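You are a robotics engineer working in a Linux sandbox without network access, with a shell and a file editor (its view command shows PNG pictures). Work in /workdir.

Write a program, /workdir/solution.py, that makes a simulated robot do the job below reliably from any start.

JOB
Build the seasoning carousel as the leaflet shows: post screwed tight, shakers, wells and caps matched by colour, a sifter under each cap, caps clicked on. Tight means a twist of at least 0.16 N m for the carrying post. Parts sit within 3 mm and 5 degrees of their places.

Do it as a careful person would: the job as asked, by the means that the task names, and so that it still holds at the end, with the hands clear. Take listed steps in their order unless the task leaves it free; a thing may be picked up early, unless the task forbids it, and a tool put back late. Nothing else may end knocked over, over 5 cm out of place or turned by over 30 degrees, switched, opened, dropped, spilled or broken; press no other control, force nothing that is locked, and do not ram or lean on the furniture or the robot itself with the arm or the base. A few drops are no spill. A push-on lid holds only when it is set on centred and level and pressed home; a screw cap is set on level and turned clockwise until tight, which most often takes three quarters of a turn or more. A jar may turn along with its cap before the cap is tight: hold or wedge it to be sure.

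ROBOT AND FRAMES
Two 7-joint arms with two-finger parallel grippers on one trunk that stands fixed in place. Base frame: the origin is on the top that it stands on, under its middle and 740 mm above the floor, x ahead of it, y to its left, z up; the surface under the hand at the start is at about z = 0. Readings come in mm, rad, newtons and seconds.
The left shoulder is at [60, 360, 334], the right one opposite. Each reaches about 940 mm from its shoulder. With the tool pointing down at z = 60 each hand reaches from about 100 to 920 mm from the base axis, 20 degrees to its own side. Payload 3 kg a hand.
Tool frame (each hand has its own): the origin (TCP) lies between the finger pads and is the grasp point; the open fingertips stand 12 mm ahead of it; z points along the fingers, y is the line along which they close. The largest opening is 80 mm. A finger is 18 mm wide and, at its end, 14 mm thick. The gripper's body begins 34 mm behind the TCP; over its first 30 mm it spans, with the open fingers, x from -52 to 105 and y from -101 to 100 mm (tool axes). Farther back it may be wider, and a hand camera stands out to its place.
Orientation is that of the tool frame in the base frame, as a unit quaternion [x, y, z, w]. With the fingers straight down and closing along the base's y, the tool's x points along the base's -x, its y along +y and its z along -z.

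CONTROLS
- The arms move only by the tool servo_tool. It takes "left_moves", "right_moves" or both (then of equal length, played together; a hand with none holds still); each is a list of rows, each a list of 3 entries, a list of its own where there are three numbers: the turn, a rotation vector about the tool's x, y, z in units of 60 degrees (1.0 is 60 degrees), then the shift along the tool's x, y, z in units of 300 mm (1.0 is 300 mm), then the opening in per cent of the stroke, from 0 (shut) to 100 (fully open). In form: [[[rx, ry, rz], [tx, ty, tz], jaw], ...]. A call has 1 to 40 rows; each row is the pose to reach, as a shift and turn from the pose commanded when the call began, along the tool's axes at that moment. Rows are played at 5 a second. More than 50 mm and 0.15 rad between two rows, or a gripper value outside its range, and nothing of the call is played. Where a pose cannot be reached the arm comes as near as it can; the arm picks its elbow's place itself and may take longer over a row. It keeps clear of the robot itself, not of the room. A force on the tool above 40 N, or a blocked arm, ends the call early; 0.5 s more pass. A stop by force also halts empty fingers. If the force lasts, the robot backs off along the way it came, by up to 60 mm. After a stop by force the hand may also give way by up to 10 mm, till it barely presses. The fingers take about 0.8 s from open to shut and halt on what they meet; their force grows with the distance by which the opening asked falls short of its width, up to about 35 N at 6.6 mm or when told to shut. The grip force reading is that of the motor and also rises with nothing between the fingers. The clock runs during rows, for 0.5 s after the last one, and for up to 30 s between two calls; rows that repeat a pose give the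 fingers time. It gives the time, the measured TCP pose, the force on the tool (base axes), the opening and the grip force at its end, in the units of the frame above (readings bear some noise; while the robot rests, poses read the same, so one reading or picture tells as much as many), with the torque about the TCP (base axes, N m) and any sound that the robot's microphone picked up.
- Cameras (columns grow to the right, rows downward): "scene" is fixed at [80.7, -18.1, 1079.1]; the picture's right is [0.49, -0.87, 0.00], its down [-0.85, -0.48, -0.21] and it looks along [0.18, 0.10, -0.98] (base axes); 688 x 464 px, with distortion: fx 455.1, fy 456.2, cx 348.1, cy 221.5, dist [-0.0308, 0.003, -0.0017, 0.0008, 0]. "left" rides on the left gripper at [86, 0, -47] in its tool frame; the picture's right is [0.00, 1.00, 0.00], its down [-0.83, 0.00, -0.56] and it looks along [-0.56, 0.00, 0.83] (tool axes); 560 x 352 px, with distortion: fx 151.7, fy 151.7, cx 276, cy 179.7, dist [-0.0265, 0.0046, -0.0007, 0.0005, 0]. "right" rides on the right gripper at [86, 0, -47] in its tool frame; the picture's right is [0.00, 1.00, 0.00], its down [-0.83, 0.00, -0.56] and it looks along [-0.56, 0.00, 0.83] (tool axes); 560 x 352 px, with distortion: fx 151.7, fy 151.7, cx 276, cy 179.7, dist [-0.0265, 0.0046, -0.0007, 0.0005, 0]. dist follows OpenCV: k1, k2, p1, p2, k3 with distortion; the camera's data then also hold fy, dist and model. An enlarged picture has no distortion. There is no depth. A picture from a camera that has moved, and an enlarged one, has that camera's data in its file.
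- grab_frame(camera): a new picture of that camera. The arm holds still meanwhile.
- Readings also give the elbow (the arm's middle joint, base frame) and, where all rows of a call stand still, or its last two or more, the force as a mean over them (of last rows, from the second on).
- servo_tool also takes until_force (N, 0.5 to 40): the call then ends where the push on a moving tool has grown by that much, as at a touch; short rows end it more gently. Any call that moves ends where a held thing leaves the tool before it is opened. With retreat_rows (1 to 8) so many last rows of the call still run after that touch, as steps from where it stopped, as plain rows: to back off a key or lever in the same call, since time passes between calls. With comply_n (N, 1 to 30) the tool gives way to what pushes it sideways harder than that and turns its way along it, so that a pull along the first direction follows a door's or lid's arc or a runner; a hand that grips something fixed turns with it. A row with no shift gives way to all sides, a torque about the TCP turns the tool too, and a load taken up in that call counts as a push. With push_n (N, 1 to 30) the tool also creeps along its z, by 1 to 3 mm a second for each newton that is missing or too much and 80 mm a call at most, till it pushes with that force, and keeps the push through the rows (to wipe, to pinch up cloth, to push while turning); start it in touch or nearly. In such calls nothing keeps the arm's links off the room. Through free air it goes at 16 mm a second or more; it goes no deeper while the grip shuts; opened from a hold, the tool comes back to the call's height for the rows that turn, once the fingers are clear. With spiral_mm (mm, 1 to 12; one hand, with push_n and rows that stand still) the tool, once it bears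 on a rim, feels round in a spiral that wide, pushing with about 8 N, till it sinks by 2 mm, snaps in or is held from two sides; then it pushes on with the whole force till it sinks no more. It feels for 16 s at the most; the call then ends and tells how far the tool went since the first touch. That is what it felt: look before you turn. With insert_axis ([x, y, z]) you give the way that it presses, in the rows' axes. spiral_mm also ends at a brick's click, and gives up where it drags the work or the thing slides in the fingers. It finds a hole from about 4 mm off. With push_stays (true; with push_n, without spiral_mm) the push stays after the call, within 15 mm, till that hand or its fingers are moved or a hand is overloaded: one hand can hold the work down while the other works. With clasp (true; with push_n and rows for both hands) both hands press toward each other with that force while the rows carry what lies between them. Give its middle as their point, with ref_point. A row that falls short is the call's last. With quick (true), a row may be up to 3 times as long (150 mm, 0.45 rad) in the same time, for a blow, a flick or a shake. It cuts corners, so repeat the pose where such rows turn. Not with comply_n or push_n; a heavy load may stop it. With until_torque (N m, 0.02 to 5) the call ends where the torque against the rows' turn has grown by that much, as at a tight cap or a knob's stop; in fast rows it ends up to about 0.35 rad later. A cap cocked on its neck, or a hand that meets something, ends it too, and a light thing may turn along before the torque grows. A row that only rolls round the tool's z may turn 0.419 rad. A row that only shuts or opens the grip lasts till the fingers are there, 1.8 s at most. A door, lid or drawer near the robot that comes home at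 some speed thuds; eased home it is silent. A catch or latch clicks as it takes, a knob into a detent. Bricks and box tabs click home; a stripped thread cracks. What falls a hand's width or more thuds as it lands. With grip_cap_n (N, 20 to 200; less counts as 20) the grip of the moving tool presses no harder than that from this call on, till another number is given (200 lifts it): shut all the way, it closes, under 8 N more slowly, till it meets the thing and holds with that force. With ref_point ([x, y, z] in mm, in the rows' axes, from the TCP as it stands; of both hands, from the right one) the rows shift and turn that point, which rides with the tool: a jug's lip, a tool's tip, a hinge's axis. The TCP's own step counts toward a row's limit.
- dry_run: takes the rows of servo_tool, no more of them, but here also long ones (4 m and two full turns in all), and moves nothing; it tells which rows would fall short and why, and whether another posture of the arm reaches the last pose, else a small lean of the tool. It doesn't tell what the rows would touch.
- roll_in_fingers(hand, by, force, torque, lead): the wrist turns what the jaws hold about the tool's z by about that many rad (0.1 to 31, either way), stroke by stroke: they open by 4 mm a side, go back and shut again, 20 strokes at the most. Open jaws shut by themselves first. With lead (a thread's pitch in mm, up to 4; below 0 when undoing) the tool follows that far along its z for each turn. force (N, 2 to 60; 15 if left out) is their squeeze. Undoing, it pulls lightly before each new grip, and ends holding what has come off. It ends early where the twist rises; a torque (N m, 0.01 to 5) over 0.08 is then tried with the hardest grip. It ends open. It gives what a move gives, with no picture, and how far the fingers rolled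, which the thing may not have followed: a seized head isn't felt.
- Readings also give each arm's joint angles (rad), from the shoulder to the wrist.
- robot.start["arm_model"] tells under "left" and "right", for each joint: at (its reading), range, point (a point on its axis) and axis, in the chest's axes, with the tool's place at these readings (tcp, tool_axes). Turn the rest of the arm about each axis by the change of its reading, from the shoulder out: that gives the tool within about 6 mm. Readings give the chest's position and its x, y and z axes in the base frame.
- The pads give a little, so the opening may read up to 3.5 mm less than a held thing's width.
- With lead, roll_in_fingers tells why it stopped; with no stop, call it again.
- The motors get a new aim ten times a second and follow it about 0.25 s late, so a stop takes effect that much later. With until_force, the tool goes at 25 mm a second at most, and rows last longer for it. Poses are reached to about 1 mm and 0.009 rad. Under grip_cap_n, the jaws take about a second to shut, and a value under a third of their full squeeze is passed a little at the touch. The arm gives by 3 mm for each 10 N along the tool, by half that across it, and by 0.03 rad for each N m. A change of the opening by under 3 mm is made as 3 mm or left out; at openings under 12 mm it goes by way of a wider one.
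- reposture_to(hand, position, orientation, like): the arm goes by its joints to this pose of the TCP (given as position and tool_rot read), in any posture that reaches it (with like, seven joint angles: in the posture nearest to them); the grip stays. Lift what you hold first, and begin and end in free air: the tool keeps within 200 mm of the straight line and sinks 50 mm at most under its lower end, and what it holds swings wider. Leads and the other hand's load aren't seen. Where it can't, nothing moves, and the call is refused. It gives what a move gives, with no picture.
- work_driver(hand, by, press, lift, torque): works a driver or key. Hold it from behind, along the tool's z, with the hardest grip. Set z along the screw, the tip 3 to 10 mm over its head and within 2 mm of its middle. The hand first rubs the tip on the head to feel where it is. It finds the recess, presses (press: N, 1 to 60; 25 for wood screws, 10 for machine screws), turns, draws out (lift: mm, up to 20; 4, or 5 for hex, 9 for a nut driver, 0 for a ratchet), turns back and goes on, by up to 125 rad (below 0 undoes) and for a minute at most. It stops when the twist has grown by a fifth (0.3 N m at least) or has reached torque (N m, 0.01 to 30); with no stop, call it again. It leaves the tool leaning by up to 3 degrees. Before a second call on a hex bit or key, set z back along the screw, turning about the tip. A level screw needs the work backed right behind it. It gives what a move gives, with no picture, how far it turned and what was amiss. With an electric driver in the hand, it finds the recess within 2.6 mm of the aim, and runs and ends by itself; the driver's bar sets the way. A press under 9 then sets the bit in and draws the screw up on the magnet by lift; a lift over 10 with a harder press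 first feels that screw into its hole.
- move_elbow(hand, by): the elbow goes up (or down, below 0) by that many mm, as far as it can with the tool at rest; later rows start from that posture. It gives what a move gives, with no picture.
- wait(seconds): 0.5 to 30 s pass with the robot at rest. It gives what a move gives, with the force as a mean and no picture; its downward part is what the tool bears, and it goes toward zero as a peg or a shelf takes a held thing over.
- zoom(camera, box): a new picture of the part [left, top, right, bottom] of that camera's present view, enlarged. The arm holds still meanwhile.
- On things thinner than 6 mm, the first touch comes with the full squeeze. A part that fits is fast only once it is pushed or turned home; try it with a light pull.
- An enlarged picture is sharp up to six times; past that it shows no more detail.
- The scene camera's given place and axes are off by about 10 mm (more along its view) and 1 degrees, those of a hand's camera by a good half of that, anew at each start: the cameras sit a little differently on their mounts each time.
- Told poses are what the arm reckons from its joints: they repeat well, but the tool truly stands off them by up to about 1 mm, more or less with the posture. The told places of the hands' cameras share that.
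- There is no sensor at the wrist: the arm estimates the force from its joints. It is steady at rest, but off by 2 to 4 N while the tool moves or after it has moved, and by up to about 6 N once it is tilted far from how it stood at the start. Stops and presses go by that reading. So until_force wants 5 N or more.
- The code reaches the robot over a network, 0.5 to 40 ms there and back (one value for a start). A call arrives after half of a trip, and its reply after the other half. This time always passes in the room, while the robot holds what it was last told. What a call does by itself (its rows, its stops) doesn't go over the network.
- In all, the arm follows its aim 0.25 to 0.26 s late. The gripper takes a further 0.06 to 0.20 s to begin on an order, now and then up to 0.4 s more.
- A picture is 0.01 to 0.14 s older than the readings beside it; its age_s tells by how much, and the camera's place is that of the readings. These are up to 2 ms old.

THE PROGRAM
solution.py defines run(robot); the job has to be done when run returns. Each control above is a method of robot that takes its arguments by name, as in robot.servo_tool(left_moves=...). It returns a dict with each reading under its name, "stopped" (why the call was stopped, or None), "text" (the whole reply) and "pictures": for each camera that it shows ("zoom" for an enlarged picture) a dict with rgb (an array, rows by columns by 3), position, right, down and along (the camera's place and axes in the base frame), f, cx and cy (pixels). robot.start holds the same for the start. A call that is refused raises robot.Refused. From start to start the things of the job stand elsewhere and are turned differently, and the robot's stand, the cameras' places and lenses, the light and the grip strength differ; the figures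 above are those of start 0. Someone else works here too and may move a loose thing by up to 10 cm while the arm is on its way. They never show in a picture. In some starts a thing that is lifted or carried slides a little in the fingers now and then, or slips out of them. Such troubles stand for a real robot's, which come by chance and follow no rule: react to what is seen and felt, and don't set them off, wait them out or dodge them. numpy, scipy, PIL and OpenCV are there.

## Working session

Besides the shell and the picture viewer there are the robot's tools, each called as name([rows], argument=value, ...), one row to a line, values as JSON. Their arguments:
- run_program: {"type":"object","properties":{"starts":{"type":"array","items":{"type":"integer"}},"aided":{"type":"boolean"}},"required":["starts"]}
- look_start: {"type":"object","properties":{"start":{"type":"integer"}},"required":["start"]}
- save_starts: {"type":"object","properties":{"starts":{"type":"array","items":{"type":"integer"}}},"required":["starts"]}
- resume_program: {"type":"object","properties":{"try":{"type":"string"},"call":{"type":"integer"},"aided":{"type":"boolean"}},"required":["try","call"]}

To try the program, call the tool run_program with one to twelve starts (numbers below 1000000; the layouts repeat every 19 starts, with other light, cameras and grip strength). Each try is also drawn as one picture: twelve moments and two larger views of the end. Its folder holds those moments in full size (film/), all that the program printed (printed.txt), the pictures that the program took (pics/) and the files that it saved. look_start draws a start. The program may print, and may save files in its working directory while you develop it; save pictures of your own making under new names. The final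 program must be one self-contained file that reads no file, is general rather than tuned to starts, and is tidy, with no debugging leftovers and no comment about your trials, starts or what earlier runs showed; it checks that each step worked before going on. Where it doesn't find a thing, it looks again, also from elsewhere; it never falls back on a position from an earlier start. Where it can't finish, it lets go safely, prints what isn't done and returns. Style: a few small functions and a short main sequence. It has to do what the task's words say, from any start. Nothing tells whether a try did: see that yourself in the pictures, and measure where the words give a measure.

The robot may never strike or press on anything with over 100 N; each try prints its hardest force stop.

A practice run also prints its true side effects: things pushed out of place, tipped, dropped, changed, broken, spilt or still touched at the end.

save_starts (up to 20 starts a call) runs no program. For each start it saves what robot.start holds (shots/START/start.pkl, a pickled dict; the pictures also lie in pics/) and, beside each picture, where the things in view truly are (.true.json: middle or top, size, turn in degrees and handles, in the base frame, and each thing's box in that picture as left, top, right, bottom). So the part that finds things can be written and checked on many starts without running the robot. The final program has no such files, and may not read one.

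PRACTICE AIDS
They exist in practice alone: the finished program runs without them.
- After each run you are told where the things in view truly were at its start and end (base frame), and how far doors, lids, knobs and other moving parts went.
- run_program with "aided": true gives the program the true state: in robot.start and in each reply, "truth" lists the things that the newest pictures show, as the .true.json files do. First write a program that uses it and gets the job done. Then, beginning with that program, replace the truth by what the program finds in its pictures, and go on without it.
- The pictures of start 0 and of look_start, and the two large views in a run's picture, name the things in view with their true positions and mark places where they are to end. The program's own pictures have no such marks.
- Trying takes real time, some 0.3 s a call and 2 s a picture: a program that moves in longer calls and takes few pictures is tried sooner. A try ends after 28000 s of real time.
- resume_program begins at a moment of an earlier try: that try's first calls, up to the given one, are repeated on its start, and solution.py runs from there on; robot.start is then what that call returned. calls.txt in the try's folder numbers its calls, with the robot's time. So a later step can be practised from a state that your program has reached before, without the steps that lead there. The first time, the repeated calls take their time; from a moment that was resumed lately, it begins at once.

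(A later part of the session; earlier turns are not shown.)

```bash
cd /workdir && cat src/h_plan.py src/i_hands.py
```

```text
# ---------------------------------------------------------------- planning a move

BACK_OFF = 75.0
SPARE_GAP = 10.0
ELBOW_ROOM = 330.0
ALL_YAWS = np.arange(0, 360, 7.5)
BETWEEN_ARMS = np.array([330.0, 0.0, 0.0])
# For each lean of the fingers: its cost, the least height of the fingertips, and how far the part is ahead of the tool.
Lean = namedtuple("Lean", "cost tips ahead")
LEANS = {0: Lean(0.0, 1.5, 0), -15: Lean(0.2, 1.5, 0), 15: Lean(0.2, 1.5, 0), 30: Lean(0.3, 1.5, 0),
         45: Lean(0.7, 1.5, 2), 52: Lean(1.2, 1.5, 4), 57: Lean(2.2, 6.7, 10)}
Move = namedtuple("Move", "cost hand hold pick place")


def tip_depth(lean):
    """How far the lowest corner of leaning fingers lies under the tool's point."""
    return 12 * np.cos(np.radians(lean)) + 9 * abs(np.sin(np.radians(lean)))


def planned_hold(part, lean, seat=True):
    """For a move on the table the fingers take a low part as far down as they can."""
    tips = part.kind.tips if seat or part.kind.height > 25 else LEANS[lean].tips
    return Hold(part, np.array([LEANS[lean].ahead, 0, -tips - tip_depth(lean)]) @ tool_axes(0, lean), lean)


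def hold_cost(hold):
    """Leaning fingers have only their corners on a low part."""
    covered = hold.part.kind.height + hold.base @ hold.axis() + 15
    return LEANS[hold.lean].cost + 3 * (hold.lean > 30 and covered < 10)


def stops(hold, base, axes):
    """The tool's points with the part at a base: there, straight over it, and backed off for a look."""
    grip = base - axes @ hold.base
    over = grip + hold.part.kind.lift * UP
    return grip, over, over - BACK_OFF * axes[..., 2]


def glide_gaps(rig, hand, hold, q, load=NO_LOAD, keep=14.0):
    """The least gaps along runs of postures (n by steps by 7), with the fingers open round the part."""
    gaps = rig.gaps(hand, q.reshape(-1, 7), hold.part.kind.width + SPARE_GAP, load, (hold.part,), keep, PARKED)
    return np.reshape(gaps, (2, *q.shape[:2])).min(2)


def glide_in(hand, q, hold, base, axes):
    """The postures passed from q by way of the stop over a base down to it."""
    grip, over, _ = stops(hold, base, axes)
    above = follow(hand, q, over, axes, 4)
    return np.concatenate([q[:, None], above, follow(hand, above[:, -1], grip, axes, 3)], 1)


def hidden(rig, hand, kind, base, points, axes):
    """At which poses of the tool a taller part stands between the camera and a part at a base."""
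    top, share = base + kind.height * UP, np.linspace(0, 0.7, 8)
    eyes = (points + axes @ rig.lens[hand].at)[:, None]
    taller = [solid for part in rig.room.parts for solid in part.solids() if solid[-1] > top[2] + 20]
    return cylinder_gap(eyes + share[:, None] * (top - eyes), share * kind.radius, taller) < 0


def reaches(rig, hand, hold, base, yaws=ALL_YAWS, most=250):
    """Postures at the look stop from which the hand can glide in to the base, and what each costs."""
    axes = tool_axes(yaws, hold.lean)
    grip, over, back = stops(hold, base, axes)
    q, index = postures(hand, grip, axes, 24)
    if len(q):
        arm, parts = glide_gaps(rig, hand, hold, q[:, None])
        good = rig.random.permutation(np.flatnonzero((arm > 1) & (parts > 2)))[:most]
        q, index = q[good], index[good]
    if not len(q):
        return q, np.zeros(0)
    for stop in (over, back):
        q = follow(hand, q, stop[index], axes[index], 3)[:, -1]
    run = glide_in(hand, q, hold, base, axes[index])
    swing = np.abs(np.diff(run, axis=1)).max((1, 2))
    arm, parts = glide_gaps(rig, hand, hold, run)
    loaded = glide_gaps(rig, hand, hold, run[:, :4], hold.balls())[1]
    end_arm, end_parts = rig.gaps(hand, q, FULL_GAP, hold.balls(), (hold.part,), other=PARKED)
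    good = (arm > 1) & (parts > 2) & (loaded > 4) & (end_arm > 1) & (end_parts > 8) & (swing < 0.22)
    good &= norm(tool_pose(hand, q)[0] - back[index]) < 2
    cost = 0.06 * (25 - np.minimum(arm, end_arm)).clip(0) + 0.2 * (12 - parts).clip(0) + 3 * swing
    cost += sum(1.5 * hidden(rig, hand, hold.part.kind, base, stop, axes)[index] for stop in (grip, back))
    cost += sum(2 * (joint_distance(q, failed) < 1) for failed in rig.shunned[hand])
    return q[good], cost[good]


def pair_up(rig, hand, hold, picks, places):
    """The cheapest pick and place with a way to the one and on to the other; None if there is none."""
    (pick_q, pick_cost), (place_q, place_cost) = picks, places
    cost = (pick_cost + 0.1 * joint_distance(rig.joints(hand), pick_q))[:, None] + place_cost
    cost += 0.5 * joint_distance(pick_q[:, None], place_q)
    for _ in range(4 if cost.size else 0):
        i, j = np.unravel_index(cost.argmin(), cost.shape)
        from_pick, from_place = joint_distance(pick_q[i], pick_q), joint_distance(place_q[j], place_q)
        if not plan_way(rig, hand, rig.joints(hand), pick_q[i], NO_LOAD, PARKED):
            cost[from_pick < 2] += 10
        elif plan_way(rig, hand, pick_q[i], place_q[j], hold.balls(), PARKED):
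            return Move(cost[i, j], hand, hold, pick_q[i], place_q[j])
        else:
            cost[np.ix_(from_pick < 1, from_place < 1)] += 10
    return None


def grips(part, goal):
    """The (likely cost, hand, hold) to take a part to a goal with, the cheapest first."""
    def guess(hand, hold):
        away = [norm((base - ARM_FOOT * MIRROR[hand])[:2]) for base in (part.base, goal)]
        return hold_cost(hold) + sum(max(abs(d - 480) - 200, 0) for d in away) / 150

    seat = goal[2] > 0
    holds = [planned_hold(part, lean, seat) for lean in LEANS if abs(lean) <= min(part.kind.most_lean, 52 if seat else 90)]
    return sorted([(guess(hand, hold), hand, hold) for hand in HANDS for hold in holds], key=lambda grip: grip[0])


def plan_move(rig, part, goal):
    """A hand, a hold and postures that take a part to a goal in one go; None if there are none."""
    best = None
    for guess, hand, hold in grips(part, goal):
        if best and best.cost < guess + 1.2:
            break
        picks = reaches(rig, hand, hold, part.base)
        move = len(picks[0]) and pair_up(rig, hand, hold, picks, reaches(rig, hand, hold, goal))
        if move and (not best or move.cost + hold_cost(hold) < best.cost):
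            best = move._replace(cost=move.cost + hold_cost(hold))
    return best


def take_costs(rig, part, among):
    """For one grip after the other, what it costs to get at a part among other parts."""
    for _, hand, hold in grips(part, part.base):
        with rig.room.supposing(among):
            cost = reaches(rig, hand, hold, part.base)[1]
        yield cost.min(initial=np.inf) + hold_cost(hold)


def can_take(rig, part, among, most=np.inf):
    return any(cost < most for cost in take_costs(rig, part, among))


def hemmed_in(rig, part):
    """Whether a part stands in the carousel's place, or will be much harder to get at beside it."""
    carousel = Part(CAROUSEL, rig.room.find(FOOT, mounted=True)[0].base)
    gap = norm((part.base - carousel.base)[:2]) - CAROUSEL.radius - part.kind.radius
    if gap < 12 or gap > 150 or can_take(rig, part, [carousel], 2.5):
        return gap < 12
    return not can_take(rig, part, [carousel], min(take_costs(rig, part, [])) + 1)


def blockers(rig, part):
    """The loose parts that have to go before a hand can get at a part."""
    if can_take(rig, part, rig.room.parts):
        return []
    near = [other for other in rig.room.loose() if other is not part and norm(other.base - part.base) < ELBOW_ROOM]
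    staying = [other for other in rig.room.parts if other not in near]
    if not can_take(rig, part, staying):
        raise Trouble(f"the {part} is out of reach")
    for other in sorted(near, key=lambda other: -norm(other.base - part.base)):
        if can_take(rig, part, staying + [other]):
            staying.append(other)
    return [other for other in near if other not in staying]


def free_spots(room, part, near, clear_of=()):
    """Bare places on the table for a part, the roomy and near ones first, out of the way to some others."""
    spots = grid(np.arange(180, 540, 20), np.arange(room.right + 100, room.left - 100, 20), [0])
    balls, radii = spots[:, None] + 12 * UP, np.array([part.kind.radius])
    foot = room.find(FOOT, mounted=True)[0]
    gap = np.minimum.reduce([room.part_gap(balls, radii, (part,)), room.fixed_gap(balls, radii) - 30,
                             norm(spots - foot.base) - CAROUSEL.radius - part.kind.radius - 15])
    from_arms = np.min([norm(spots - place) for place, _ in ROBOT_FEET[1:]], 0)
    cost = norm(spots - near) / 200 + (60 - gap).clip(0) / 15 + (300 - from_arms).clip(0) / 40
    cost += sum((ELBOW_ROOM - norm(spots - other.base)).clip(0) / 20 for other in clear_of)
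    chosen = []
    for k in np.argsort(cost):
        if gap[k] > 12 and all(norm(spots[k] - other) > 70 for other in chosen + [part.base]):
            chosen.append(spots[k])
    return chosen[:8]


# ---------------------------------------------------------------- handling

TOUCH, GUARD = 7.0, 12.0
CAP_SNAP = 2.0


def holds(rig, hand):
    return rig.hold[hand] is not None and -5 < rig.width(hand) - rig.hold[hand].part.kind.width < 2.5


def check_held(rig, hand):
    if rig.hold[hand] and not holds(rig, hand):
        rig.room.shaken = True
        raise Lost(f"the {rig.hold[hand].part} is not held")


def approach(rig, hand, point, axes):
    """A slow glide that is to meet nothing."""
    reply = rig.glide(hand, point, axes, 5.0, until_force=GUARD)
    check_held(rig, hand)
    if reply["stopped"]:
        raise Lost(f"the {hand} hand met something")
    if norm(rig.point(hand) - point) > 4:
        raise Trouble(f"the {hand} hand fell short")


@contextmanager
def close_work(rig, hand, postures):
    """Goes to a look stop; whatever happens then, the hand rises straight up and comes back there."""
    park(rig, OTHER[hand])
    rig.shunned[hand].append(postures[0])
    travel(rig, hand, postures)
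    check_held(rig, hand)
    stop, axes = rig.point(hand), rig.axes(hand)
    try:
        yield
        rig.shunned[hand].pop()
    finally:
        for _ in range(3):
            rise = stop[2] + BACK_OFF * axes[2, 2] - rig.point(hand)[2]
            if rise > 3:
                rig.glide(hand, rig.point(hand) + rise * UP, step=8.0)
        for _ in range(3):
            if norm(stop - rig.point(hand)) > 5:
                rig.glide(hand, stop, axes, 15.0)


def way_in(rig, hand, hold, base):
    """The tool's axes and its stops at and over a base, if the hand can glide there from where it is."""
    axes = tool_axes(rig.yaw(hand), hold.lean)
    run = glide_in(hand, rig.joints(hand)[None], hold, base, axes)
    arm, parts = glide_gaps(rig, hand, hold, run, keep=0.0)
    if arm[0] < -8 or parts[0] < -1:
        raise Trouble(f"no clear way in for the {hold.part}")
    return axes, *stops(hold, base, axes)[:2]


def hover(rig, hand, hold):
    """Brings the open fingers straight over a part; gives the tool's point and axes for the grip."""
    axes, grip, over = way_in(rig, hand, hold, hold.part.base)
    rig.jaw[hand] = hold.part.kind.width + SPARE_GAP
    if norm(over - rig.point(hand)) > 1.5:
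        approach(rig, hand, over, axes)
    return grip, axes


def grasp(rig, hand, hold):
    approach(rig, hand, *hover(rig, hand, hold))
    rig.set_jaw(hand, 0)
    rig.hold[hand] = hold
    try:
        check_held(rig, hand)
        if not hold.tilt:
            rig.hold[hand] = mark_edges(*hold_picture(rig, hand))
    except Trouble:
        let_go(rig, hand)
        raise


def pick(rig, move):
    hand, part = move.hand, move.hold.part
    with close_work(rig, hand, [move.pick] * 2):
        look_at(rig, hand, part)
        hover(rig, hand, move.hold)
        look_at(rig, hand, part)
        grasp(rig, hand, move.hold)
        rig.room.parts.remove(part)
    check_held(rig, hand)


def held_base(rig, hand):
    return rig.point(hand) + rig.axes(hand) @ rig.hold[hand].base


def lower(rig, hand, base, beyond=4.0):
    """Takes the held part down to a base, and so far beyond, till it touches."""
    axes, grip, over = way_in(rig, hand, rig.hold[hand], base)
    approach(rig, hand, over, axes)
    rig.glide(hand, grip - beyond * UP, axes, 2.0, until_force=TOUCH)
    check_held(rig, hand)


def feel_in(rig, hand, base):
    """Feels for the seat in a small spiral, and goes on down to a base."""
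    rig.glide(hand, rig.point(hand), rest=2, push_n=8, spiral_mm=3, insert_axis=(-rig.axes(hand)[2]).tolist())
    rest = held_base(rig, hand)[2] - base[2]
    if rest > 1:
        rig.glide(hand, rig.point(hand) - (rest + 4) * UP, step=2.0, until_force=TOUCH)
    check_held(rig, hand)


def is_down(rig, hand, base):
    return held_base(rig, hand)[2] < base[2] + 2.5


def has_arrived(rig, hand, base):
    """Whether the held part is down at a base, as a new picture shows it."""
    look_at_hold(rig, hand)
    return is_down(rig, hand, base)


def let_go(rig, hand):
    """Opens the fingers; the part is taken to stay where it was held."""
    part = rig.hold[hand].part
    part.base = held_base(rig, hand)
    rig.set_jaw(hand, part.kind.width + SPARE_GAP)
    rig.hold[hand] = None
    if part not in rig.room.parts:
        rig.room.parts.append(part)


def slide_on(rig, hand, seat):
    lower(rig, hand, seat)
    if has_arrived(rig, hand, seat):
        return True
    feel_in(rig, hand, seat)
    return has_arrived(rig, hand, seat)


def thread_on(rig, hand, seat):
    """Tries the bearing at places round the spindle till it slips over the shoulder."""
    for offset in [0, *1.1 * heading(np.arange(5) * 0.8 * np.pi)]:
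        lower(rig, hand, seat + offset, 0.0)
        if has_arrived(rig, hand, seat):
            return True
    return False


def screw_on(rig, hand, seat):
    """Screws the post down tight; if it does not get there, it is unscrewed and held again."""
    lower(rig, hand, seat)
    rig.jaw[hand] = POST.width + SPARE_GAP
    for _ in range(3):
        if "torque asked" in rig.call("roll_in_fingers", hand=hand, by=31, force=20, torque=0.3, lead=1.25)["text"]:
            with suppress(Trouble):
                if has_arrived(rig, hand, seat):
                    return True
            break
    rig.call("roll_in_fingers", hand=hand, by=-31, force=40, lead=-1.25)
    rig.set_jaw(hand, 0)
    return False


def click_on(rig, hand, seat):
    """Presses the cap down till it snaps. The arm yields most along the tool, so it aims that way too."""
    snaps, rim = rig.snaps, seat + CAP_SNAP * UP
    lower(rig, hand, rim)
    if not is_down(rig, hand, rim):
        feel_in(rig, hand, rim)
    along = rig.axes(hand)[:, 2]
    press = along * -along[2] - UP
    for _ in range(12):
        if rig.snaps > snaps or not is_down(rig, hand, rim) or rig.read[hand + "_ft_force"][2] > 29:
            break
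        rig.glide(hand, rig.point(hand) + 1.5 * press / norm(press), rest=2)
        check_held(rig, hand)
    return rig.snaps > snaps


FITTINGS = {BEARING: thread_on, POST: screw_on, CAP: click_on}


def seat_of(room, kind, colour):
    """The mounted part that a kind goes on, and the base at which it is let go there."""
    under = room.find(kind.under, colour, mounted=True)[0]
    return under, under.base + (kind.rise + kind.drop) * UP


def mount(rig, move, colour):
    """Picks a part up and puts it in its seat. What is not fastened there is looked at once it is let go."""
    hand, part, kind = move.hand, move.hold.part, move.hold.part.kind
    under = seat_of(rig.room, kind, colour)[0]
    pick(rig, move)
    for _ in range(3):
        with close_work(rig, hand, [move.place] * 2):
            if kind is not TURNTABLE:
                look_at_seat(rig, hand, under)
            look_at_hold(rig, hand)
            if FITTINGS.get(kind, slide_on)(rig, hand, seat_of(rig.room, kind, colour)[1]):
                let_go(rig, hand)
                break
    else:
        raise Trouble(f"the {part} does not go into its seat")
    seat = under.base + kind.rise * UP
    part.base = left = np.append(part.base[:2], seat[2])
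    if kind not in (POST, CAP) and norm(look_at(rig, hand, part) - left) > 7:
        raise Lost(f"the {part} does not sit in its seat")
    part.colour, part.mounted = colour, True
    carry_along(rig.room, part, seat)


def put_down(rig, hand, spot, postures):
    """Sets the held part down at a spot on the table, or wherever it touches on the way down."""
    part = rig.hold[hand].part
    with close_work(rig, hand, postures):
        if rig.hold[hand].marks:
            with suppress(Trouble):
                look_at_hold(rig, hand)
        with suppress(Lost):
            lower(rig, hand, spot, 6.0)
        let_go(rig, hand)
    part.base = part.base * [1, 1, 0]
    look_at(rig, hand, part)


def set_aside(rig, part, near, clear_of=()):
    """Moves a part to a bare place, and before it the parts that are in the way."""
    for other in blockers(rig, part) if len(clear_of) < 2 else []:
        set_aside(rig, other, other.base, (*clear_of, part))
    for spot in free_spots(rig.room, part, near, clear_of):
        move = plan_move(rig, part, spot)
        if move:
            pick(rig, move)
            return put_down(rig, move.hand, spot, [move.place] * 2)
    raise Trouble(f"the {part} cannot be set aside")


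def free_hand(rig, hand):
    """Sets down what a hand still holds, and opens it."""
    if holds(rig, hand):
        hold = rig.hold[hand]
        for spot in free_spots(rig.room, hold.part, rig.point(hand) * [1, 1, 0]):
            q, cost = reaches(rig, hand, hold, spot)
            if len(q):
                put_down(rig, hand, spot, q[np.argsort(cost + joint_distance(rig.joints(hand), q))][:20:4])
                break
        else:
            raise Trouble(f"there is no place to set the {hold.part} down")
    elif rig.hold[hand]:
        rig.hold[hand], rig.room.shaken, rig.room.surveyed = None, True, False
    if rig.jaw[hand] < FULL_GAP:
        rig.set_jaw(hand, FULL_GAP)


def make_room(rig):
    """Moves the parts that the carousel would cover or hem in, the tall ones first."""
    for part in sorted(rig.room.loose(), key=lambda part: -part.kind.height):
        if part.kind is not TURNTABLE and hemmed_in(rig, part):
            set_aside(rig, part, (part.base + BETWEEN_ARMS) / 2)


def next_move(rig, kind, colour):
    """Plans a part's move to its seat; where that is awkward, the part is first brought nearer."""
    seat = seat_of(rig.room, kind, colour)[1]
    if not rig.room.find(kind, colour):
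        raise Lost(f"no {kind.name} was found")
    part = min(rig.room.find(kind, colour), key=lambda part: norm(part.base - seat))
    move = plan_move(rig, part, seat)
    if not move or move.cost > 4.5 and norm(part.base - BETWEEN_ARMS) > 200:
        set_aside(rig, part, BETWEEN_ARMS)
        move = plan_move(rig, part, seat)
    if not move:
        raise Trouble(f"the {part} cannot be brought to its seat")
    return move
```

```bash
cd /workdir && cat src/k_steps.py src/z_main.py; cat exphead.py exp.py exp_fall_body.py; cat lg.sh edit.py
```

```text
# ---------------------------------------------------------------- the job

STEPS = [(BEARING, ""), (TURNTABLE, ""), (POST, "")] + list(itertools.product((SHAKER, SIFTER, CAP), COLOURS))


def persist(attempts, action, *arguments):
    for _ in range(attempts - 1):
        with suppress(Trouble):
            return action(*arguments)
    return action(*arguments)


def get_ready(rig):
    views = find_room(rig)
    for hand in ("right", "left"):
        persist(2, calibrate, rig, hand, rig.room.parts[0])
    find_edges(rig, views)


def fit_part(rig, kind, colour):
    """One try at a step of the leaflet; a part that has gone astray calls for a new look over the table."""
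    try:
        for hand in HANDS:
            free_hand(rig, hand)
        if not rig.room.surveyed:
            take_stock(rig, colour)
        if rig.room.find(kind, colour, mounted=True):
            return
        if kind is TURNTABLE:
            make_room(rig)
        if kind is SHAKER and not rig.room.find(WELL, mounted=True):
            find_wells(rig)
        mount(rig, next_move(rig, kind, colour), colour)
    except Lost:
        rig.room.surveyed = False
        raise


def stand_clear(rig):
    for action, hand in itertools.product((free_hand, park), HANDS):
        with suppress(Trouble):
            persist(3, action, rig, hand)


def run(robot):
    rig, steps = Rig(robot), list(STEPS)
    try:
        persist(3, get_ready, rig)
        while steps:
            persist(7, fit_part, rig, *steps[0])
            del steps[0]
        print("The carousel is built.")
    except Trouble as trouble:
        print(f"Stopped: {trouble}. Not fitted:", ", ".join(f"{colour} {kind.name}".strip() for kind, colour in steps))
    finally:
        stand_clear(rig)


import pickle, time, traceback, os
np.set_printoptions(precision=2, suppress=True, linewidth=200)
LOG = open('log.txt', 'w'); STATE = dict(calls=0, n=0, t=0.0); os.makedirs('ov', exist_ok=True)
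def note(*a):
    print('%4d %5.0f' % (STATE['calls'], STATE['t']), *a, file=LOG, flush=True)
def extra(r):
    return ' | '.join(l for l in r['text'].split('\n') if l and not l.startswith(('left_', 'right_', 'time_s', 'chest', 'head pan')) and 'joints allow a turn' not in l)
def overlay(view, things, tag):
    im = (255 * (view.picture['rgb'][..., ::-1] / 255.) ** 0.6).astype(np.uint8)
    for t in things:
        p, n, s = outline_pixels(view, *t)
        for u in p[s][::2]:
            if np.abs(u).max() < 3000: cv2.circle(im, (int(u[0] * 16), int(u[1] * 16)), 8, (255, 0, 255), -1, cv2.LINE_AA, 4)
    STATE['n'] += 1; name = '%03d_%s' % (STATE['n'], tag.replace(' ', '_'))
    cv2.putText(im, name, (4, 14), 0, .5, (0, 255, 255)); cv2.imwrite('ov/%s.jpg' % name, im)
    pickle.dump((dict(view.picture), view.eye, view.axes, [(tuple(t[0]),) + tuple(t[1:]) for t in things]), open('ov/%s.pkl' % name, 'wb'))
    return STATE['n']
_call = Rig.call
def call(self, control, **a):
    STATE['calls'] += 1
    try: r = _call(self, control, **a)
    except Trouble as e:
        note('REFUSED', e); raise
    STATE['t'] = r.get('time_s', STATE['t'])
    if control == 'zoom': STATE['truth'] = r.get('truth')
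    opts = {k: v for k, v in a.items() if not k.endswith('_moves') and k != 'hand'}
    h = a.get('hand') or ('left' if 'left_moves' in a else 'right')
    if control in ('roll_in_fingers',) or (r['stopped'] and opts.get('until_force') != TOUCH) or (control == 'servo_tool' and (extra(r) and not r['stopped'] or 'sound' in r['text'] or 'push_n' in opts or 'until_torque' in opts)) or (control == 'reposture_to' and 'sound' in r['text']):
        note('   ', control, h, opts if control != 'reposture_to' else '', self.point(h), 'F', np.array(r[h + '_ft_force']), 'T', np.array(r[h + '_ft_torque']), 'w', self.width(h), extra(r)[:400])
    return r
Rig.call = call
def spy(name, after):
    f = globals()[name]
    def g(*a, **k):
        t = time.time()
        try: r = f(*a, **k)
        except Trouble as e:
            note('!!', name, e); raise
        after(r, time.time() - t, *a, **k); return r
    globals()[name] = g
_fit = fit_outlines
def fit_outlines(*a, **k):
    r = _fit(*a, **k); STATE['q'] = r[1]; return r
_locate = locate
def locate(view, part, *a, **k):
    was = part.base.copy()
    try: r = _locate(view, part, *a, **k)
    except Trouble as e:
        note('!! locate', part, was, 'q %.2f' % STATE['q'], '#%d' % overlay(view, [(part.kind.close_outline, was, UP)], 'LOST ' + str(part))); raise
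    note(' loc', part, r.round(1), 'd', (r - was).round(1), 'q %.2f' % STATE['q'], '#%d' % overlay(view, [(part.kind.close_outline, r, UP)], str(part))); return r
_fit_hold = fit_hold
def fit_hold(view, h0, point, axes):
    h, q = _fit_hold(view, h0, point, axes)
    n = overlay(view, [(h.part.kind.close_outline, point + axes @ h.base, axes @ h.axis())], 'hold ' + str(h.part))
    up = h0.axis(); fr = tool_axes(0, h0.lean); d = fr @ (h.base - h0.base); tr = ''
    mid = point + axes @ (h0.base + up * h0.part.kind.height / 2)
    T = STATE.get('truth'); T = T.get('things', T) if isinstance(T, dict) else T
    if T:
        t = min(T, key=lambda t: norm(np.array(t.get('centre', [9e9] * 3)) - mid) + 100 * (h0.part.kind.name not in t['name'].split()[-1]))
        tr = 'TRUE (%s) tilt %s' % (' '.join('%.1f' % x for x in fr @ ((np.array(t['centre']) - mid) @ axes)), t.get('tilt'))
    pickle.dump((flat(h0.part), h0.base, h0.lean, point, axes, tr), open('ov/%03d.hold' % n, 'wb'))
    note(' hold', h.part, np.r_[d, h.lean - h0.lean].round(1), 'at', (point + axes @ h.base).round(1), 'q %.2f' % q, '#%d' % n, tr)
    return h, q
_mark = mark_edges
def mark_edges(view, h, point, axes):
    n = overlay(view, [(h.part.kind.close_outline, point + axes @ h.base, axes @ h.axis())], 'ref ' + str(h.part))
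    pickle.dump((flat(h.part), h.base, h.lean, point, axes, ''), open('ov/%03d.hold' % n, 'wb'))
    r = _mark(view, h, point, axes); note('ref', h.part, len(r.marks[0]), '#%d' % n); return r
spy('plan_move', lambda r, t, rig, part, goal: note('PLAN', part, part.base.round(), '->', goal.round(), r and '%s %d cost %.1f' % (r.hand, r.hold.lean, r.cost), '%.1fs' % t))
spy('lower', lambda r, t, rig, hand, base, *a: note(' lower', (held_base(rig, hand) - base).round(1), 'w', rig.width(hand)))
spy('fit_part', lambda *a: None)
spy('get_ready', lambda *a: None)
spy('free_hand', lambda *a: None)
spy('calibrate', lambda r, t, rig, hand, foot: note('CAL', hand, rig.mount[hand][:3], np.degrees(rig.mount[hand][3:]), foot.base))
spy('survey', lambda r, t, rig, *a: note('SURVEY', rig.room.right, rig.room.left, np.array(rig.room.leaflet), [(str(p), *p.base[:2].round().astype(int).tolist()) for p in rig.room.parts if not p.mounted], '%.0fs' % t))
def stray_note(r, t, rig, kind, near):
    pose, views = r
    ns = [overlay(v, [(TUMBLED[kind], pose[:3] - kind.height / 2 * pose[3:], pose[3:])], 'stray ' + kind.name) for v in views[:2]]
    note('STRAY', kind.name, pose[:3].round(1), 'tilt %.0f' % np.degrees(np.arccos(pose[5])), 'score %.2f' % STATE['score'], '#%d' % ns[0], true_near(kind, pose[:3]), '%.0fs' % t)
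def true_near(kind, mid):
    T = STATE.get('truth'); T = T.get('things', T) if isinstance(T, dict) else T
    T = [t for t in T or [] if kind.name in t['name'].split()[-1] and 'centre' in t]
    if not T: return ''
    t = min(T, key=lambda t: norm(np.array(t['centre']) - mid)); return 'TRUE %s tilt %s' % (t['centre'], t.get('tilt'))
_best_poses = best_poses
def best_poses(rig, views, kind, poses, slacks):
    r = _best_poses(rig, views, kind, poses, slacks); STATE['score'] = r[1][0]; STATE['poses'] = r; STATE['bp'] = STATE.get('bp', 0) + 1
    pickle.dump(dict(kind=kind.name, views=[(dict(v.picture), v.eye, v.axes) for v in views], parts=[flat(p) for p in rig.room.parts], room=(rig.room.right, rig.room.left, rig.room.leaflet),
                     best=r, truth=STATE.get('truth')), open('ov/bp%02d_%d.fit' % (STATE['bp'], STATE['calls']), 'wb'))
    if slacks[-1] < 1 and r[1][0] < 0.45: note(' poor', kind.name, r[0][0], '%.2f' % r[1][0], true_near(kind, r[0][0][:3]))
    return r
spy('measure_stray', stray_note)
spy('search_table', lambda r, t, rig, kind, views: note('SEARCH', kind.name, ' '.join('%s %.2f' % (m.round(), STATE['poses'][1][norm(STATE['poses'][0][:, :3] - m).argmin()]) for m in r), '%.0fs' % t))
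spy('plan_turn', lambda r, t, rig, part, pose: note('TURN', part, r[0].hand, 'lean %.0f tilt %.0f -> lean %.0f tilt %.0f' % (r[0].hold.lean, r[0].hold.tilt, r[1].lean, r[1].tilt), r[2].round(), 'cost %.1f %.0fs' % (r[0].cost, t)))
spy('see_to', lambda r, t, rig, kind, near: note('STANDS', rig.room.parts[-1], rig.room.parts[-1].base.round(1), rig.room.parts[-1].mounted))
_follow_turntable = follow_turntable
def follow_turntable(views, room):
    was = room.find(WELL, mounted=True)[0].base; _follow_turntable(views, room); note('SPIN', (room.find(WELL, mounted=True)[0].base - was).round(1))
spy('turn_over', lambda *a: None)
KINDS = {k.name: k for k in (FOOT, WELL) + LOOSE_KINDS}
def flat(p): return (p.kind.name, p.base, p.colour, p.mounted)
def unflat(t): return Part(KINDS[t[0]], *t[1:])
_take_stock = take_stock
def take_stock(rig, *a):
    keep_state(rig, 'stock%d' % STATE['calls']); _take_stock(rig, *a)
def keep_state(rig, name):
    pickle.dump(dict(parts=[flat(p) for p in rig.room.parts], room=(rig.room.right, rig.room.left, rig.room.leaflet), flags=(rig.room.clutter, rig.room.surveyed, rig.room.shaken), mount=rig.mount, calls=STATE['calls'],
                     lens={h: tuple(l) for h, l in rig.lens.items()}, jaw=rig.jaw, hold={h: o and (flat(o.part), o.base, o.lean, o.tilt, o.marks) for h, o in rig.hold.items()},
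                     read={k: v for k, v in rig.read.items() if k not in ('pictures', 'arm_model')}), open(name + '.pkl', 'wb'))
def restore(robot, s):
    rig = Rig.__new__(Rig); rig.robot = robot; rig.read = dict(s['read']); rig.room = Room(); rig.random = np.random.default_rng(1); rig.snaps = 0; rig.shunned = {h: [] for h in HANDS}
    rig.room.right, rig.room.left, rig.room.leaflet = s['room']; rig.room.clutter, rig.room.surveyed, rig.room.shaken = s.get('flags', (0.0, len(s['parts']) > 1, False)); rig.room.parts = [unflat(t) for t in s['parts']]
    rig.mount, rig.jaw, rig.lens = s['mount'], s['jaw'], {h: Lens(*l) for h, l in s['lens'].items()}
    rig.hold = {h: o and Hold(unflat(o[0]), *o[1:]) for h, o in s['hold'].items()}; STATE['calls'] = s['calls']
    return rig

def run(robot):
    rig = restore(robot, RESUME) if RESUME else Rig(robot)
    try:
        if not RESUME: persist(3, get_ready, rig)
        for k, (kind, colour) in enumerate(STEPS):
            if rig.room.find(kind, colour, mounted=True): continue
            keep_state(rig, 'state%02d' % k); note('STEP', k, kind.name, colour)
            persist(7, fit_part, rig, kind, colour)
        keep_state(rig, 'state%02d' % (k + 1))
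        note('DONE'); print('done')
    except Exception:
        note(traceback.format_exc()[-500:]); print('failed'); keep_state(rig, 'failed')
    stand_clear(rig)

FALL = dict(at=None, n=0)
def let_fall(rig, hand, why):
    note('FALL', rig.hold[hand].part, why, held_base(rig, hand).round()); FALL['at'] = None
    rows = lambda gap: {hand + '_moves': [[[0, 0, 0], [0, 0, 0], gap / 0.8]] * 2}
    _call2(rig, 'servo_tool', **rows(min(rig.width(hand) + 7, 80))); _call2(rig, 'servo_tool', **rows(0))
_call2 = Rig.call
def call(self, control, **a):
    hand = a.get('hand') or ('left' if 'left_moves' in a else 'right'); at = FALL['at']
    if at and control in ('servo_tool', 'reposture_to') and holds(self, hand):
        if control == 'reposture_to' and at == 'way':
            q = self.joints(hand) + FALL['rng'].uniform(0.15, 0.95) * (np.array(a['like']) - self.joints(hand)); p, r = tool_pose(hand, q)
            with suppress(Trouble): _call2(self, control, hand=hand, position=p.tolist(), like=q.tolist(), orientation=Rotation.from_matrix(r).as_quat().tolist())
            let_fall(self, hand, at)
        elif control == 'reposture_to' and at == 'stop': let_fall(self, hand, at)
        elif control == 'servo_tool' and at == 'there' and a.get('until_force') == GUARD: let_fall(self, hand, at)
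        elif control == 'servo_tool' and at == 'over' and a.get('until_force') == TOUCH: let_fall(self, hand, at)
        elif control == 'servo_tool' and at == 'up' and held_base(self, hand)[2] > 15: let_fall(self, hand, at)
    return _call2(self, control, **a)
Rig.call = call
_grasp = grasp
def grasp(rig, hand, hold):
    FALL['at'] = None; _grasp(rig, hand, hold); name = hold.part.kind.name
    if not hold.tilt and FALL['n'] < 1 and FALL['rng'].random() < CHANCE.get(name, 0) * 0.3 ** FALL['n']:
        FALL['at'] = FALL['rng'].choice(MOMENTS); FALL['n'] += 1
def run(robot):
    rig = restore(robot, RESUME) if RESUME else Rig(robot)
    FALL['rng'] = np.random.default_rng([SEED, int(abs(rig.point('left')).sum() * 10), int(robot.start['pictures']['left']['rgb'].sum()) if not RESUME else 0])
    try:
        if not RESUME: persist(3, get_ready, rig)
        for k, (kind, colour) in enumerate(STEPS[:LAST]):
            if rig.room.find(kind, colour, mounted=True): continue
            keep_state(rig, 'state%02d' % k); note('STEP', k, kind.name, colour); FALL['n'] = 0
            persist(7, fit_part, rig, kind, colour)
        keep_state(rig, 'state%02d' % (k + 1))
        note('DONE'); print('done')
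    except Exception:
        note(traceback.format_exc()[-500:]); print('failed'); keep_state(rig, 'failed')
    stand_clear(rig)
#!/usr/bin/env python
"""lg.sh run [width] [all]: the log without the routine lines"""
import sys,glob,re
import numpy as np
w=int(sys.argv[2]) if len(sys.argv)>2 else 200; everything='all' in sys.argv
for d in sorted(glob.glob('/workdir/runs/%s*'%sys.argv[1])):
    print('==',d.split('/')[-1]); step=None
    for l in open(d+'/log.txt'):
        l=re.sub(r' +',' ',l.rstrip().replace('np.float64','')).replace('[ ','[').replace(' ]',']').replace("the force on the tool changed by as much as was asked; the commanded pose now lies on the row's line, as far along as the tool got",'TOUCH')
        l=re.sub(r"'insert_axis': \[[^\]]*\]",'',l)
        m=re.match(r' ?(\d+) (\d+) (.*)',l)
        if not m:
            if 'Error' in l or 'Trouble:' in l or 'Lost:' in l or everything and not re.match(r' *[~^]',l): print(l[:w])
            continue
        n,t,l=m.groups(); v=[np.array(x.split(),float) for x in re.findall(r'\[([-\d. e+]+)\]',l)]; q=re.search(r' q ([\d.]+)',l); q=q and float(q.group(1))
        if not everything:
            if l.startswith('STEP'): step=n+' '+l; continue
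            if l.startswith(('CAL','ref')) or l.startswith('PLAN') and 'None' in l: continue
            if l.startswith('!!') and l.split()[1] in ('see_to','turn_over','measure_stray') or l.endswith(('thud','is not held')) or l.startswith('SPIN') and abs(v[0]).max()<2.5 or l.startswith('SURVEY') and '-' in sys.argv[2:]: continue
            if l.startswith('SURVEY'): l='SURVEY %d'%l.count("('")
            if l.startswith('loc') and q>0.3 and abs(v[1]).max()<6 and abs(v[1][2])<1.2: continue
            if l.startswith('hold') and q and q>0.35 and abs(v[0][:3]).max()<2 and abs(v[0][3])<3: continue
            if l.startswith('lower') and abs(v[0][:2]).max()<1.5 and abs(v[0][2])<1.5: continue
            if l.startswith('PLAN') and 'None' not in l and float(re.search(r'cost ([\d.]+)',l).group(1))<9: continue
            if l.startswith('servo_tool') and l.endswith('heard: snap') and ' {} ' in l: l='snap '+re.search(r'F \[[^]]*\]',l).group(0)
            l=re.sub(r'T \[[^]]*\] ','',l)
            if l.startswith('servo_tool') and re.search(r'w [\d.]+ stops so far: \d+, the hardest at \d+ N$',l): continue
            if l.startswith('snap') or l.startswith('roll') and ('torque asked' in l or 'stopped' not in l) or l.startswith('lower') and step and 'post' in step and v[0][2]<7 and abs(v[0][:2]).max()<1.5: continue
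            if l.startswith('roll'): l='roll '+l[l.index('fingers rolled'):] if 'fingers rolled' in l else l
            if step: print(step); step=None
        print(n,l[:w])
def sub(f,a,b,n=1):
    s=open(f).read(); assert a in s,(f,a); open(f,'w').write(s.replace(a,b) if n==0 else s.replace(a,b,n))
def swap(f,name,new):
    """replace top-level def/class `name`"""
    import re
    s=open(f).read(); m=re.search(r'^(def|class) %s\b'%name,s,re.M); assert m,name
    e=re.search(r'\n\n\n(?=\S)',s[m.start():]); end=m.start()+e.start()+1 if e else len(s)
    new=new.strip('\n')
    open(f,'w').write(s[:m.start()]+(new+'\n'+s[end:] if new else s[end+2:]))
```

```bash
cd /workdir && cat sim.py simall.sh; ls runs | tail -30; ./lg.sh 037 170 - | head -120
```

```text
"""Kinematics-only rehearsal of the whole plan: sim.py seed layouts..."""
import sys, os
os.environ['OMP_NUM_THREADS']=os.environ['OPENBLAS_NUM_THREADS']='1'
import pickle, glob, time
for f in sorted(glob.glob('/workdir/src/[a-y]_*.py')): exec(compile(open(f).read(), f, 'exec'))
np.set_printoptions(precision=2, suppress=True, linewidth=200)
KINDS={k.name:k for k in (FOOT,WELL)+LOOSE_KINDS}
class Fake:
    class Refused(Exception): pass
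    def __init__(s,n):
        s.start=pickle.load(open(f'/workdir/shots/{n}/start.pkl','rb')); s.q={h:PARKED.copy() for h in HANDS}; s.w={h:80. for h in HANDS}; s.calls=0; s.grab=40
    def reply(s):
        r=dict(stopped=None,text='torque asked'); s.calls+=1
        for h in HANDS:
            p,a=tool_pose(h,s.q[h]); r.update({h+'_position':p,h+'_tool_rot':Rotation.from_matrix(a).as_quat(),h+'_joint angles':s.q[h],h+'_width':s.w[h],h+'_ft_force':np.zeros(3)})
        return r
    def reposture_to(s,hand,like,**k): s.q[hand]=np.array(like); return s.reply()
    def wait(s,**k): return s.reply()
    def servo_tool(s,left_moves=None,right_moves=None,**k):
        h='left' if left_moves else 'right'; r,t,j=(left_moves or right_moves)[-1]; p,a=tool_pose(h,s.q[h])
        s.q[h]=follow(h,s.q[h][None],(p+a@t*300)[None],(a@Rotation.from_rotvec(np.array(r)*np.pi/3).as_matrix())[None],8)[0,-1]
        s.w[h]=j*.8 if j else s.grab; return s.reply()
LOGS=[]; S={}
def look_at(rig,hand,part):
    if not part.mounted and part.base[2]<1 and not rig.hold[hand] and S['armed'] and S['rng'].random()<S['p']:
        for _ in range(200):
            b=part.base+S['rng'].uniform(40,100)*heading(np.array(S['rng'].uniform(0,7)))
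            c,r=b[None,None]+10*UP,np.array([part.kind.radius])
            if rig.room.part_gap(c,r,(part,))[0]>25 and rig.room.fixed_gap(c,r)[0]>25 and b[0]>90 and min(norm(b-p)-x for p,x in ROBOT_FEET)>r+25 and rig.room.right+60<b[1]<rig.room.left-60:
                LOGS.append('MOVED %s %s'%(part,b[:2].round())); part.base=b; raise Lost('moved')
    S['armed']=False
    return part.base
def look_at_hold(rig,hand): pass
def hold_picture(rig,hand): return rig.hold[hand],
def mark_edges(h): return h
def take_stock(rig,colour): rig.room.surveyed=True
def find_wells(rig):
    t=rig.room.find(TURNTABLE,mounted=True)[0]; a=S['rng'].uniform(0,7)
    rig.room.parts+=[Part(WELL,t.base+WELL_CIRCLE*heading(np.array(a+k*2*np.pi/5)),c,True) for k,c in enumerate(COLOURS)]
def slide_on(rig,hand,seat): lower(rig,hand,seat,0.0); return True
FITTINGS={}
_pick=pick
def pick(rig,move):
    rig.robot.grab=move.hold.part.kind.width; S['armed']=True; S['moves'].append(move); _pick(rig,move)
_put=put_down
def put_down(rig,hand,spot,p):
    part=rig.hold[hand].part; LOGS.append('aside %s %s>%s'%(part,part.base[:2].round().astype(int),spot[:2].round().astype(int))); _put(rig,hand,spot,p)
_fit=fit_part
def fit_part(rig,*a):
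    try: _fit(rig,*a)
    except Trouble as e:
        if str(e)!='moved': LOGS.append('!! %s'%e)
        raise
def setup(n,seed):
    L=pickle.load(open('/workdir/tmp/layouts.pkl','rb'))[n]; robot=Fake(n); rig=Rig(robot); rig.call('wait'); room=rig.room
    room.right,room.left,room.leaflet=L['room']; room.parts=[Part(KINDS[t[0]],*t[1:]) for t in L['parts']]; room.clutter=0.; room.surveyed=True
    rig.random=np.random.default_rng(seed); S.update(rng=np.random.default_rng(seed*100+n),p=0.12*(seed>0),moves=[],armed=False); LOGS.clear(); return rig
if __name__=='__main__':
    seed=int(sys.argv[1])
    for n in map(int,sys.argv[2:]):
        rig=setup(n,seed); t=time.time(); ok='ok'
        try:
            for kind,colour in STEPS: persist(7,fit_part,rig,kind,colour)
        except Trouble as e:
            ok='FAIL %s %s %s'%(kind.name,colour,[p.base[:2].round() for p in rig.room.find(kind,colour)]); pickle.dump([(p.kind.name,p.base,p.colour,p.mounted) for p in rig.room.parts],open('/workdir/tmp/fail%d.pkl'%n,'wb'))
        c=sorted((m.cost,m.hold.part.kind.name[:3]) for m in S['moves'])[-3:]
        print(n,ok,'%d calls %.0fs'%(rig.robot.calls,time.time()-t),' '.join('%s%.1f'%x[::-1] for x in c),'|','; '.join(dict.fromkeys(LOGS)),flush=True)
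#!/bin/sh
python sim.py $1 0 2 4 6 8 10 12 14 16 18 > tmp/sa.txt 2>&1 &
python sim.py $1 1 3 5 7 9 11 13 15 17 > tmp/sb.txt 2>&1
wait; sort -n tmp/sa.txt tmp/sb.txt | sed 's/array//g; s/  */ /g; s/\[ /[/g' | cut -c1-${2:-330}
027_start1
027_start10
027_start5
027_start6
028_start114
028_start117
028_start118
028_start121
028_start122
028_start123
029_start125
029_start126
029_start127
029_start128
029_start129
029_start130
029_start131
029_start132
030_start125
030_start126
030_start130
030_start2
031_start132
032_start132
033_start128
034_start132
035_start115
035_start120
036_start117
037_start117
== 037_start117
390 STEP 8 sifter blue
409 FALL sifter stop [222. 471. 85.]
439 SEARCH sifter [214. 507. 13.] 0.75 [626. -428. 21.] 0.51 [314. 256. 107.] 0.47 8s
446 poor sifter [634.52 -425.2 20.29 -0.54 0.84 -0.02] 0.00 TRUE [401.0, -220.0, 8.0] tilt 0
466 poor sifter [313.47 256.97 106.33 0.2 0.08 -0.98] 0.40 TRUE [215.0, 507.0, 8.0] tilt 0
488 poor sifter [250.77 142.26 104.55 -0.13 0.66 -0.74] 0.29 TRUE [300.0, -180.0, 8.0] tilt 0
517 STEP 9 sifter yellow
537 FALL sifter there [362. 116. 178.]
596 SEARCH sifter [214. 507. 14.] 0.79 [368. 197. 106.] 0.44 [243. 224. 107.] 0.37 21s
617 poor sifter [368.31 198.76 106.23 0.04 -0.29 -0.96] 0.41 TRUE [251.0, 147.0, 101.0] tilt 0
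639 poor sifter [242.51 223.62 98.58 -0.25 0.07 0.97] 0.21 TRUE [251.0, 147.0, 101.0] tilt 0
662 poor sifter [327.07 130.95 106.34 0.22 -0.04 -0.98] 0.29 TRUE [251.0, 147.0, 101.0] tilt 0
662 SEARCH sifter [214. 506. 13.] 0.78 [368. 196. 108.] 0.43 22s
684 STRAY sifter [367.6 197.1 106.2] tilt 164 score 0.47 #16 TRUE [251.0, 147.0, 101.0] tilt 0 28s
684 TURN sifter left lean -30 tilt 164 -> lean 58 tilt 76 [400. 20. 20.] cost 4.2 3s
721 poor sifter [418.23 40.62 20.6 0.5 0.87 0.03] 0.31 TRUE [251.0, 147.0, 101.0] tilt 0
739 poor sifter [324.74 129.49 106.27 -0.15 0.23 -0.96] 0.28 TRUE [251.0, 147.0, 101.0] tilt 0
768 STEP 10 sifter red
782 FALL sifter stop [148. 589. 86.]
854 STRAY sifter [146.1 592.8 8.1] tilt 3 score 0.82 #28 TRUE [146.0, 592.0, 8.0] tilt 0 21s
854 STANDS sifter [145.8 593. 0.] False
854 SEARCH sifter [215. 506. 15.] 0.79 [539. 282. 21.] 0.48 22s
874 poor sifter [540.09 265.57 19.27 -0.98 -0.1 -0.15] 0.06 TRUE [328.0, 131.0, 101.0] tilt 0
896 poor sifter [344.39 196.64 109.54 0.13 0.68 -0.72] 0.16 TRUE [328.0, 131.0, 101.0] tilt 0
896 SEARCH sifter [215. 507. 13.] 0.78 [538. 266. 23.] 0.47 [242. 224. 106.] 0.42 22s
915 poor sifter [541.57 242.94 21.24 -0.98 -0.04 -0.17] 0.09 TRUE [328.0, 131.0, 101.0] tilt 0
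935 poor sifter [242.88 223.89 98.38 0.12 0.22 0.97] 0.19 TRUE [251.0, 147.0, 101.0] tilt 0
957 poor sifter [356.83 149.94 106.86 0.81 -0.48 0.34] 0.09 TRUE [328.0, 131.0, 101.0] tilt 0
980 lower [0.7 0.3 -3.5] w 39.2
987 loc sifter [365.1 202.6 93.] d [-3. 2. -0.] q 0.27 #36
987 STEP 11 sifter black
988 !! fit_part no sifter was found
1039 SEARCH sifter [214. 507. 13.] 0.79 [167. -14. 11.] 0.33 [75. -254. 27.] 0.29 21s
1062 poor sifter [167.96 -17.34 11.78 -0.33 -0.19 0.92] 0.03 TRUE [251.0, 147.0, 101.0] tilt 0
1062 poor sifter [88.2 -252.87 45.62 -0. 0.53 -0.85] 0.00 TRUE [251.0, 147.0, 101.0] tilt 0
1080 poor sifter [313.9 257.94 106.36 0.23 -0.04 -0.97] 0.37 TRUE [368.0, 201.0, 41.0] tilt 0
1080 SEARCH sifter [214. 507. 14.] 0.78 [536. 340. 21.] 0.41 [543. 151. 22.] 0.40 22s
1103 poor sifter [529.74 339.03 23.08 -0.85 -0.04 -0.53] 0.22 TRUE [368.0, 201.0, 41.0] tilt 0
1119 poor sifter [539.82 150.16 22.29 -0.92 -0.03 -0.39] 0.19 TRUE [368.0, 201.0, 41.0] tilt 0
1140 poor sifter [314.34 257.48 106.25 -0.26 -0.07 -0.96] 0.33 TRUE [368.0, 201.0, 41.0] tilt 0
1140 !! fit_part no sifter was found
1194 SEARCH sifter [214. 507. 13.] 0.77 [539. 265. 23.] 0.44 [532. 469. 23.] 0.40 22s
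1217 poor sifter [532.5 250.37 23.84 -0.85 -0.04 -0.53] 0.19 TRUE [368.0, 201.0, 41.0] tilt 0
1232 poor sifter [533.06 436.58 21.48 -0.98 -0.08 -0.15] 0.11 TRUE [368.0, 201.0, 41.0] tilt 0
1252 poor sifter [313.68 257.18 106.47 -0.03 -0.23 -0.97] 0.36 TRUE [368.0, 201.0, 41.0] tilt 0
1252 SEARCH sifter [214. 507. 13.] 0.75 [537. 265. 23.] 0.46 [531. 485. 21.] 0.42 24s
1278 poor sifter [540.55 246.78 19.59 0.98 0.04 0.19] 0.07 TRUE [368.0, 201.0, 41.0] tilt 0
1299 poor sifter [529.01 475.43 21.21 -0.93 -0.03 -0.36] 0.17 TRUE [215.0, 507.0, 8.0] tilt 0
1320 poor sifter [314.79 255.71 106.26 -0.22 0.13 -0.97] 0.38 TRUE [368.0, 201.0, 41.0] tilt 0
1320 !! fit_part no sifter was found
1374 SEARCH sifter [215. 507. 13.] 0.78 [534. 365. 24.] 0.46 [531. 486. 20.] 0.42 21s
1396 poor sifter [531.08 397. 23.89 -0.93 0.04 -0.37] 0.13 TRUE [368.0, 201.0, 41.0] tilt 0
1415 poor sifter [526.73 484.19 23.87 -0.92 -0.03 -0.38] 0.18 TRUE [215.0, 507.0, 8.0] tilt 0
1433 poor sifter [315.37 257.27 106.2 -0.22 0.18 -0.96] 0.36 TRUE [368.0, 201.0, 41.0] tilt 0
1433 SEARCH sifter [214. 507. 12.] 0.79 [538. 265. 22.] 0.45 23s
1457 poor sifter [531.98 274.61 23.53 -0.85 -0.01 -0.53] 0.18 TRUE [368.0, 201.0, 41.0] tilt 0
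1476 poor sifter [314.82 258.8 106.31 0.18 -0.14 -0.97] 0.36 TRUE [368.0, 201.0, 41.0] tilt 0
1476 !! fit_part no sifter was found
1530 SEARCH sifter [214. 507. 14.] 0.78 [681. 661. 20.] 0.54 22s
1538 poor sifter [651.89 607.55 21.38 -0.51 0.69 -0.51] -0.07 TRUE [215.0, 507.0, 8.0] tilt 0
1557 poor sifter [314.23 257.13 106.21 -0.27 0.19 -0.94] 0.35 TRUE [368.0, 201.0, 41.0] tilt 0
1557 SEARCH sifter [213. 508. 13.] 0.79 [679. 657. 24.] 0.53 21s
1570 poor sifter [661.1 625.1 18.6 0.64 -0.58 0.51] -0.16 TRUE [215.0, 507.0, 8.0] tilt 0
1591 poor sifter [314.85 258.34 106.28 0.18 -0.24 -0.95] 0.34 TRUE [368.0, 201.0, 41.0] tilt 0
1591 !! fit_part no sifter was found
1645 SEARCH sifter [214. 507. 12.] 0.78 [537. 276. 23.] 0.47 [543. 164. 22.] 0.45 25s
1665 poor sifter [534.18 244.89 21.58 -0.84 -0.02 -0.54] 0.19 TRUE [368.0, 201.0, 41.0] tilt 0
1687 poor sifter [538.23 186.13 24.07 -0.93 0. -0.38] 0.18 TRUE [368.0, 201.0, 41.0] tilt 0
1706 poor sifter [314.74 258.24 106.5 0.16 -0.18 -0.97] 0.36 TRUE [368.0, 201.0, 41.0] tilt 0
1706 SEARCH sifter [214. 506. 13.] 0.79 [538. 276. 23.] 0.48 [542. 160. 23.] 0.44 22s
1727 poor sifter [533.67 259.62 21.77 -0.85 -0.02 -0.53] 0.19 TRUE [368.0, 201.0, 41.0] tilt 0
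1749 poor sifter [538.59 188.52 22.95 -0.92 -0.01 -0.38] 0.18 TRUE [368.0, 201.0, 41.0] tilt 0
1768 poor sifter [313.75 257.77 106.37 0.2 -0.04 -0.98] 0.35 TRUE [368.0, 201.0, 41.0] tilt 0
1768 !! fit_part no sifter was found
1822 SEARCH sifter [214. 507. 13.] 0.80 [543. 160. 19.] 0.46 [539. 267. 21.] 0.44 22s
1845 poor sifter [539.32 191.28 21.24 -0.93 -0.04 -0.36] 0.21 TRUE [368.0, 201.0, 41.0] tilt 0
1865 poor sifter [533.99 244.29 22.06 -0.85 -0.05 -0.52] 0.20 TRUE [368.0, 201.0, 41.0] tilt 0
1884 poor sifter [314.32 257.65 106.54 0.2 -0.02 -0.98] 0.36 TRUE [368.0, 201.0, 41.0] tilt 0
1884 SEARCH sifter [214. 507. 14.] 0.79 [538. 266. 21.] 0.46 [543. 155. 21.] 0.44 23s
1908 poor sifter [532.43 250.41 23.06 -0.85 -0.03 -0.53] 0.20 TRUE [368.0, 201.0, 41.0] tilt 0
1927 poor sifter [539.95 139.59 24.01 -0.92 -0.05 -0.39] 0.18 TRUE [368.0, 201.0, 41.0] tilt 0
1946 poor sifter [314.99 257.05 106.28 -0.24 0.14 -0.96] 0.40 TRUE [368.0, 201.0, 41.0] tilt 0
1946 !! fit_part no sifter was found
1946 t_part, rig, kind, colour)
<run_path>.Lost: no sifter was found
```

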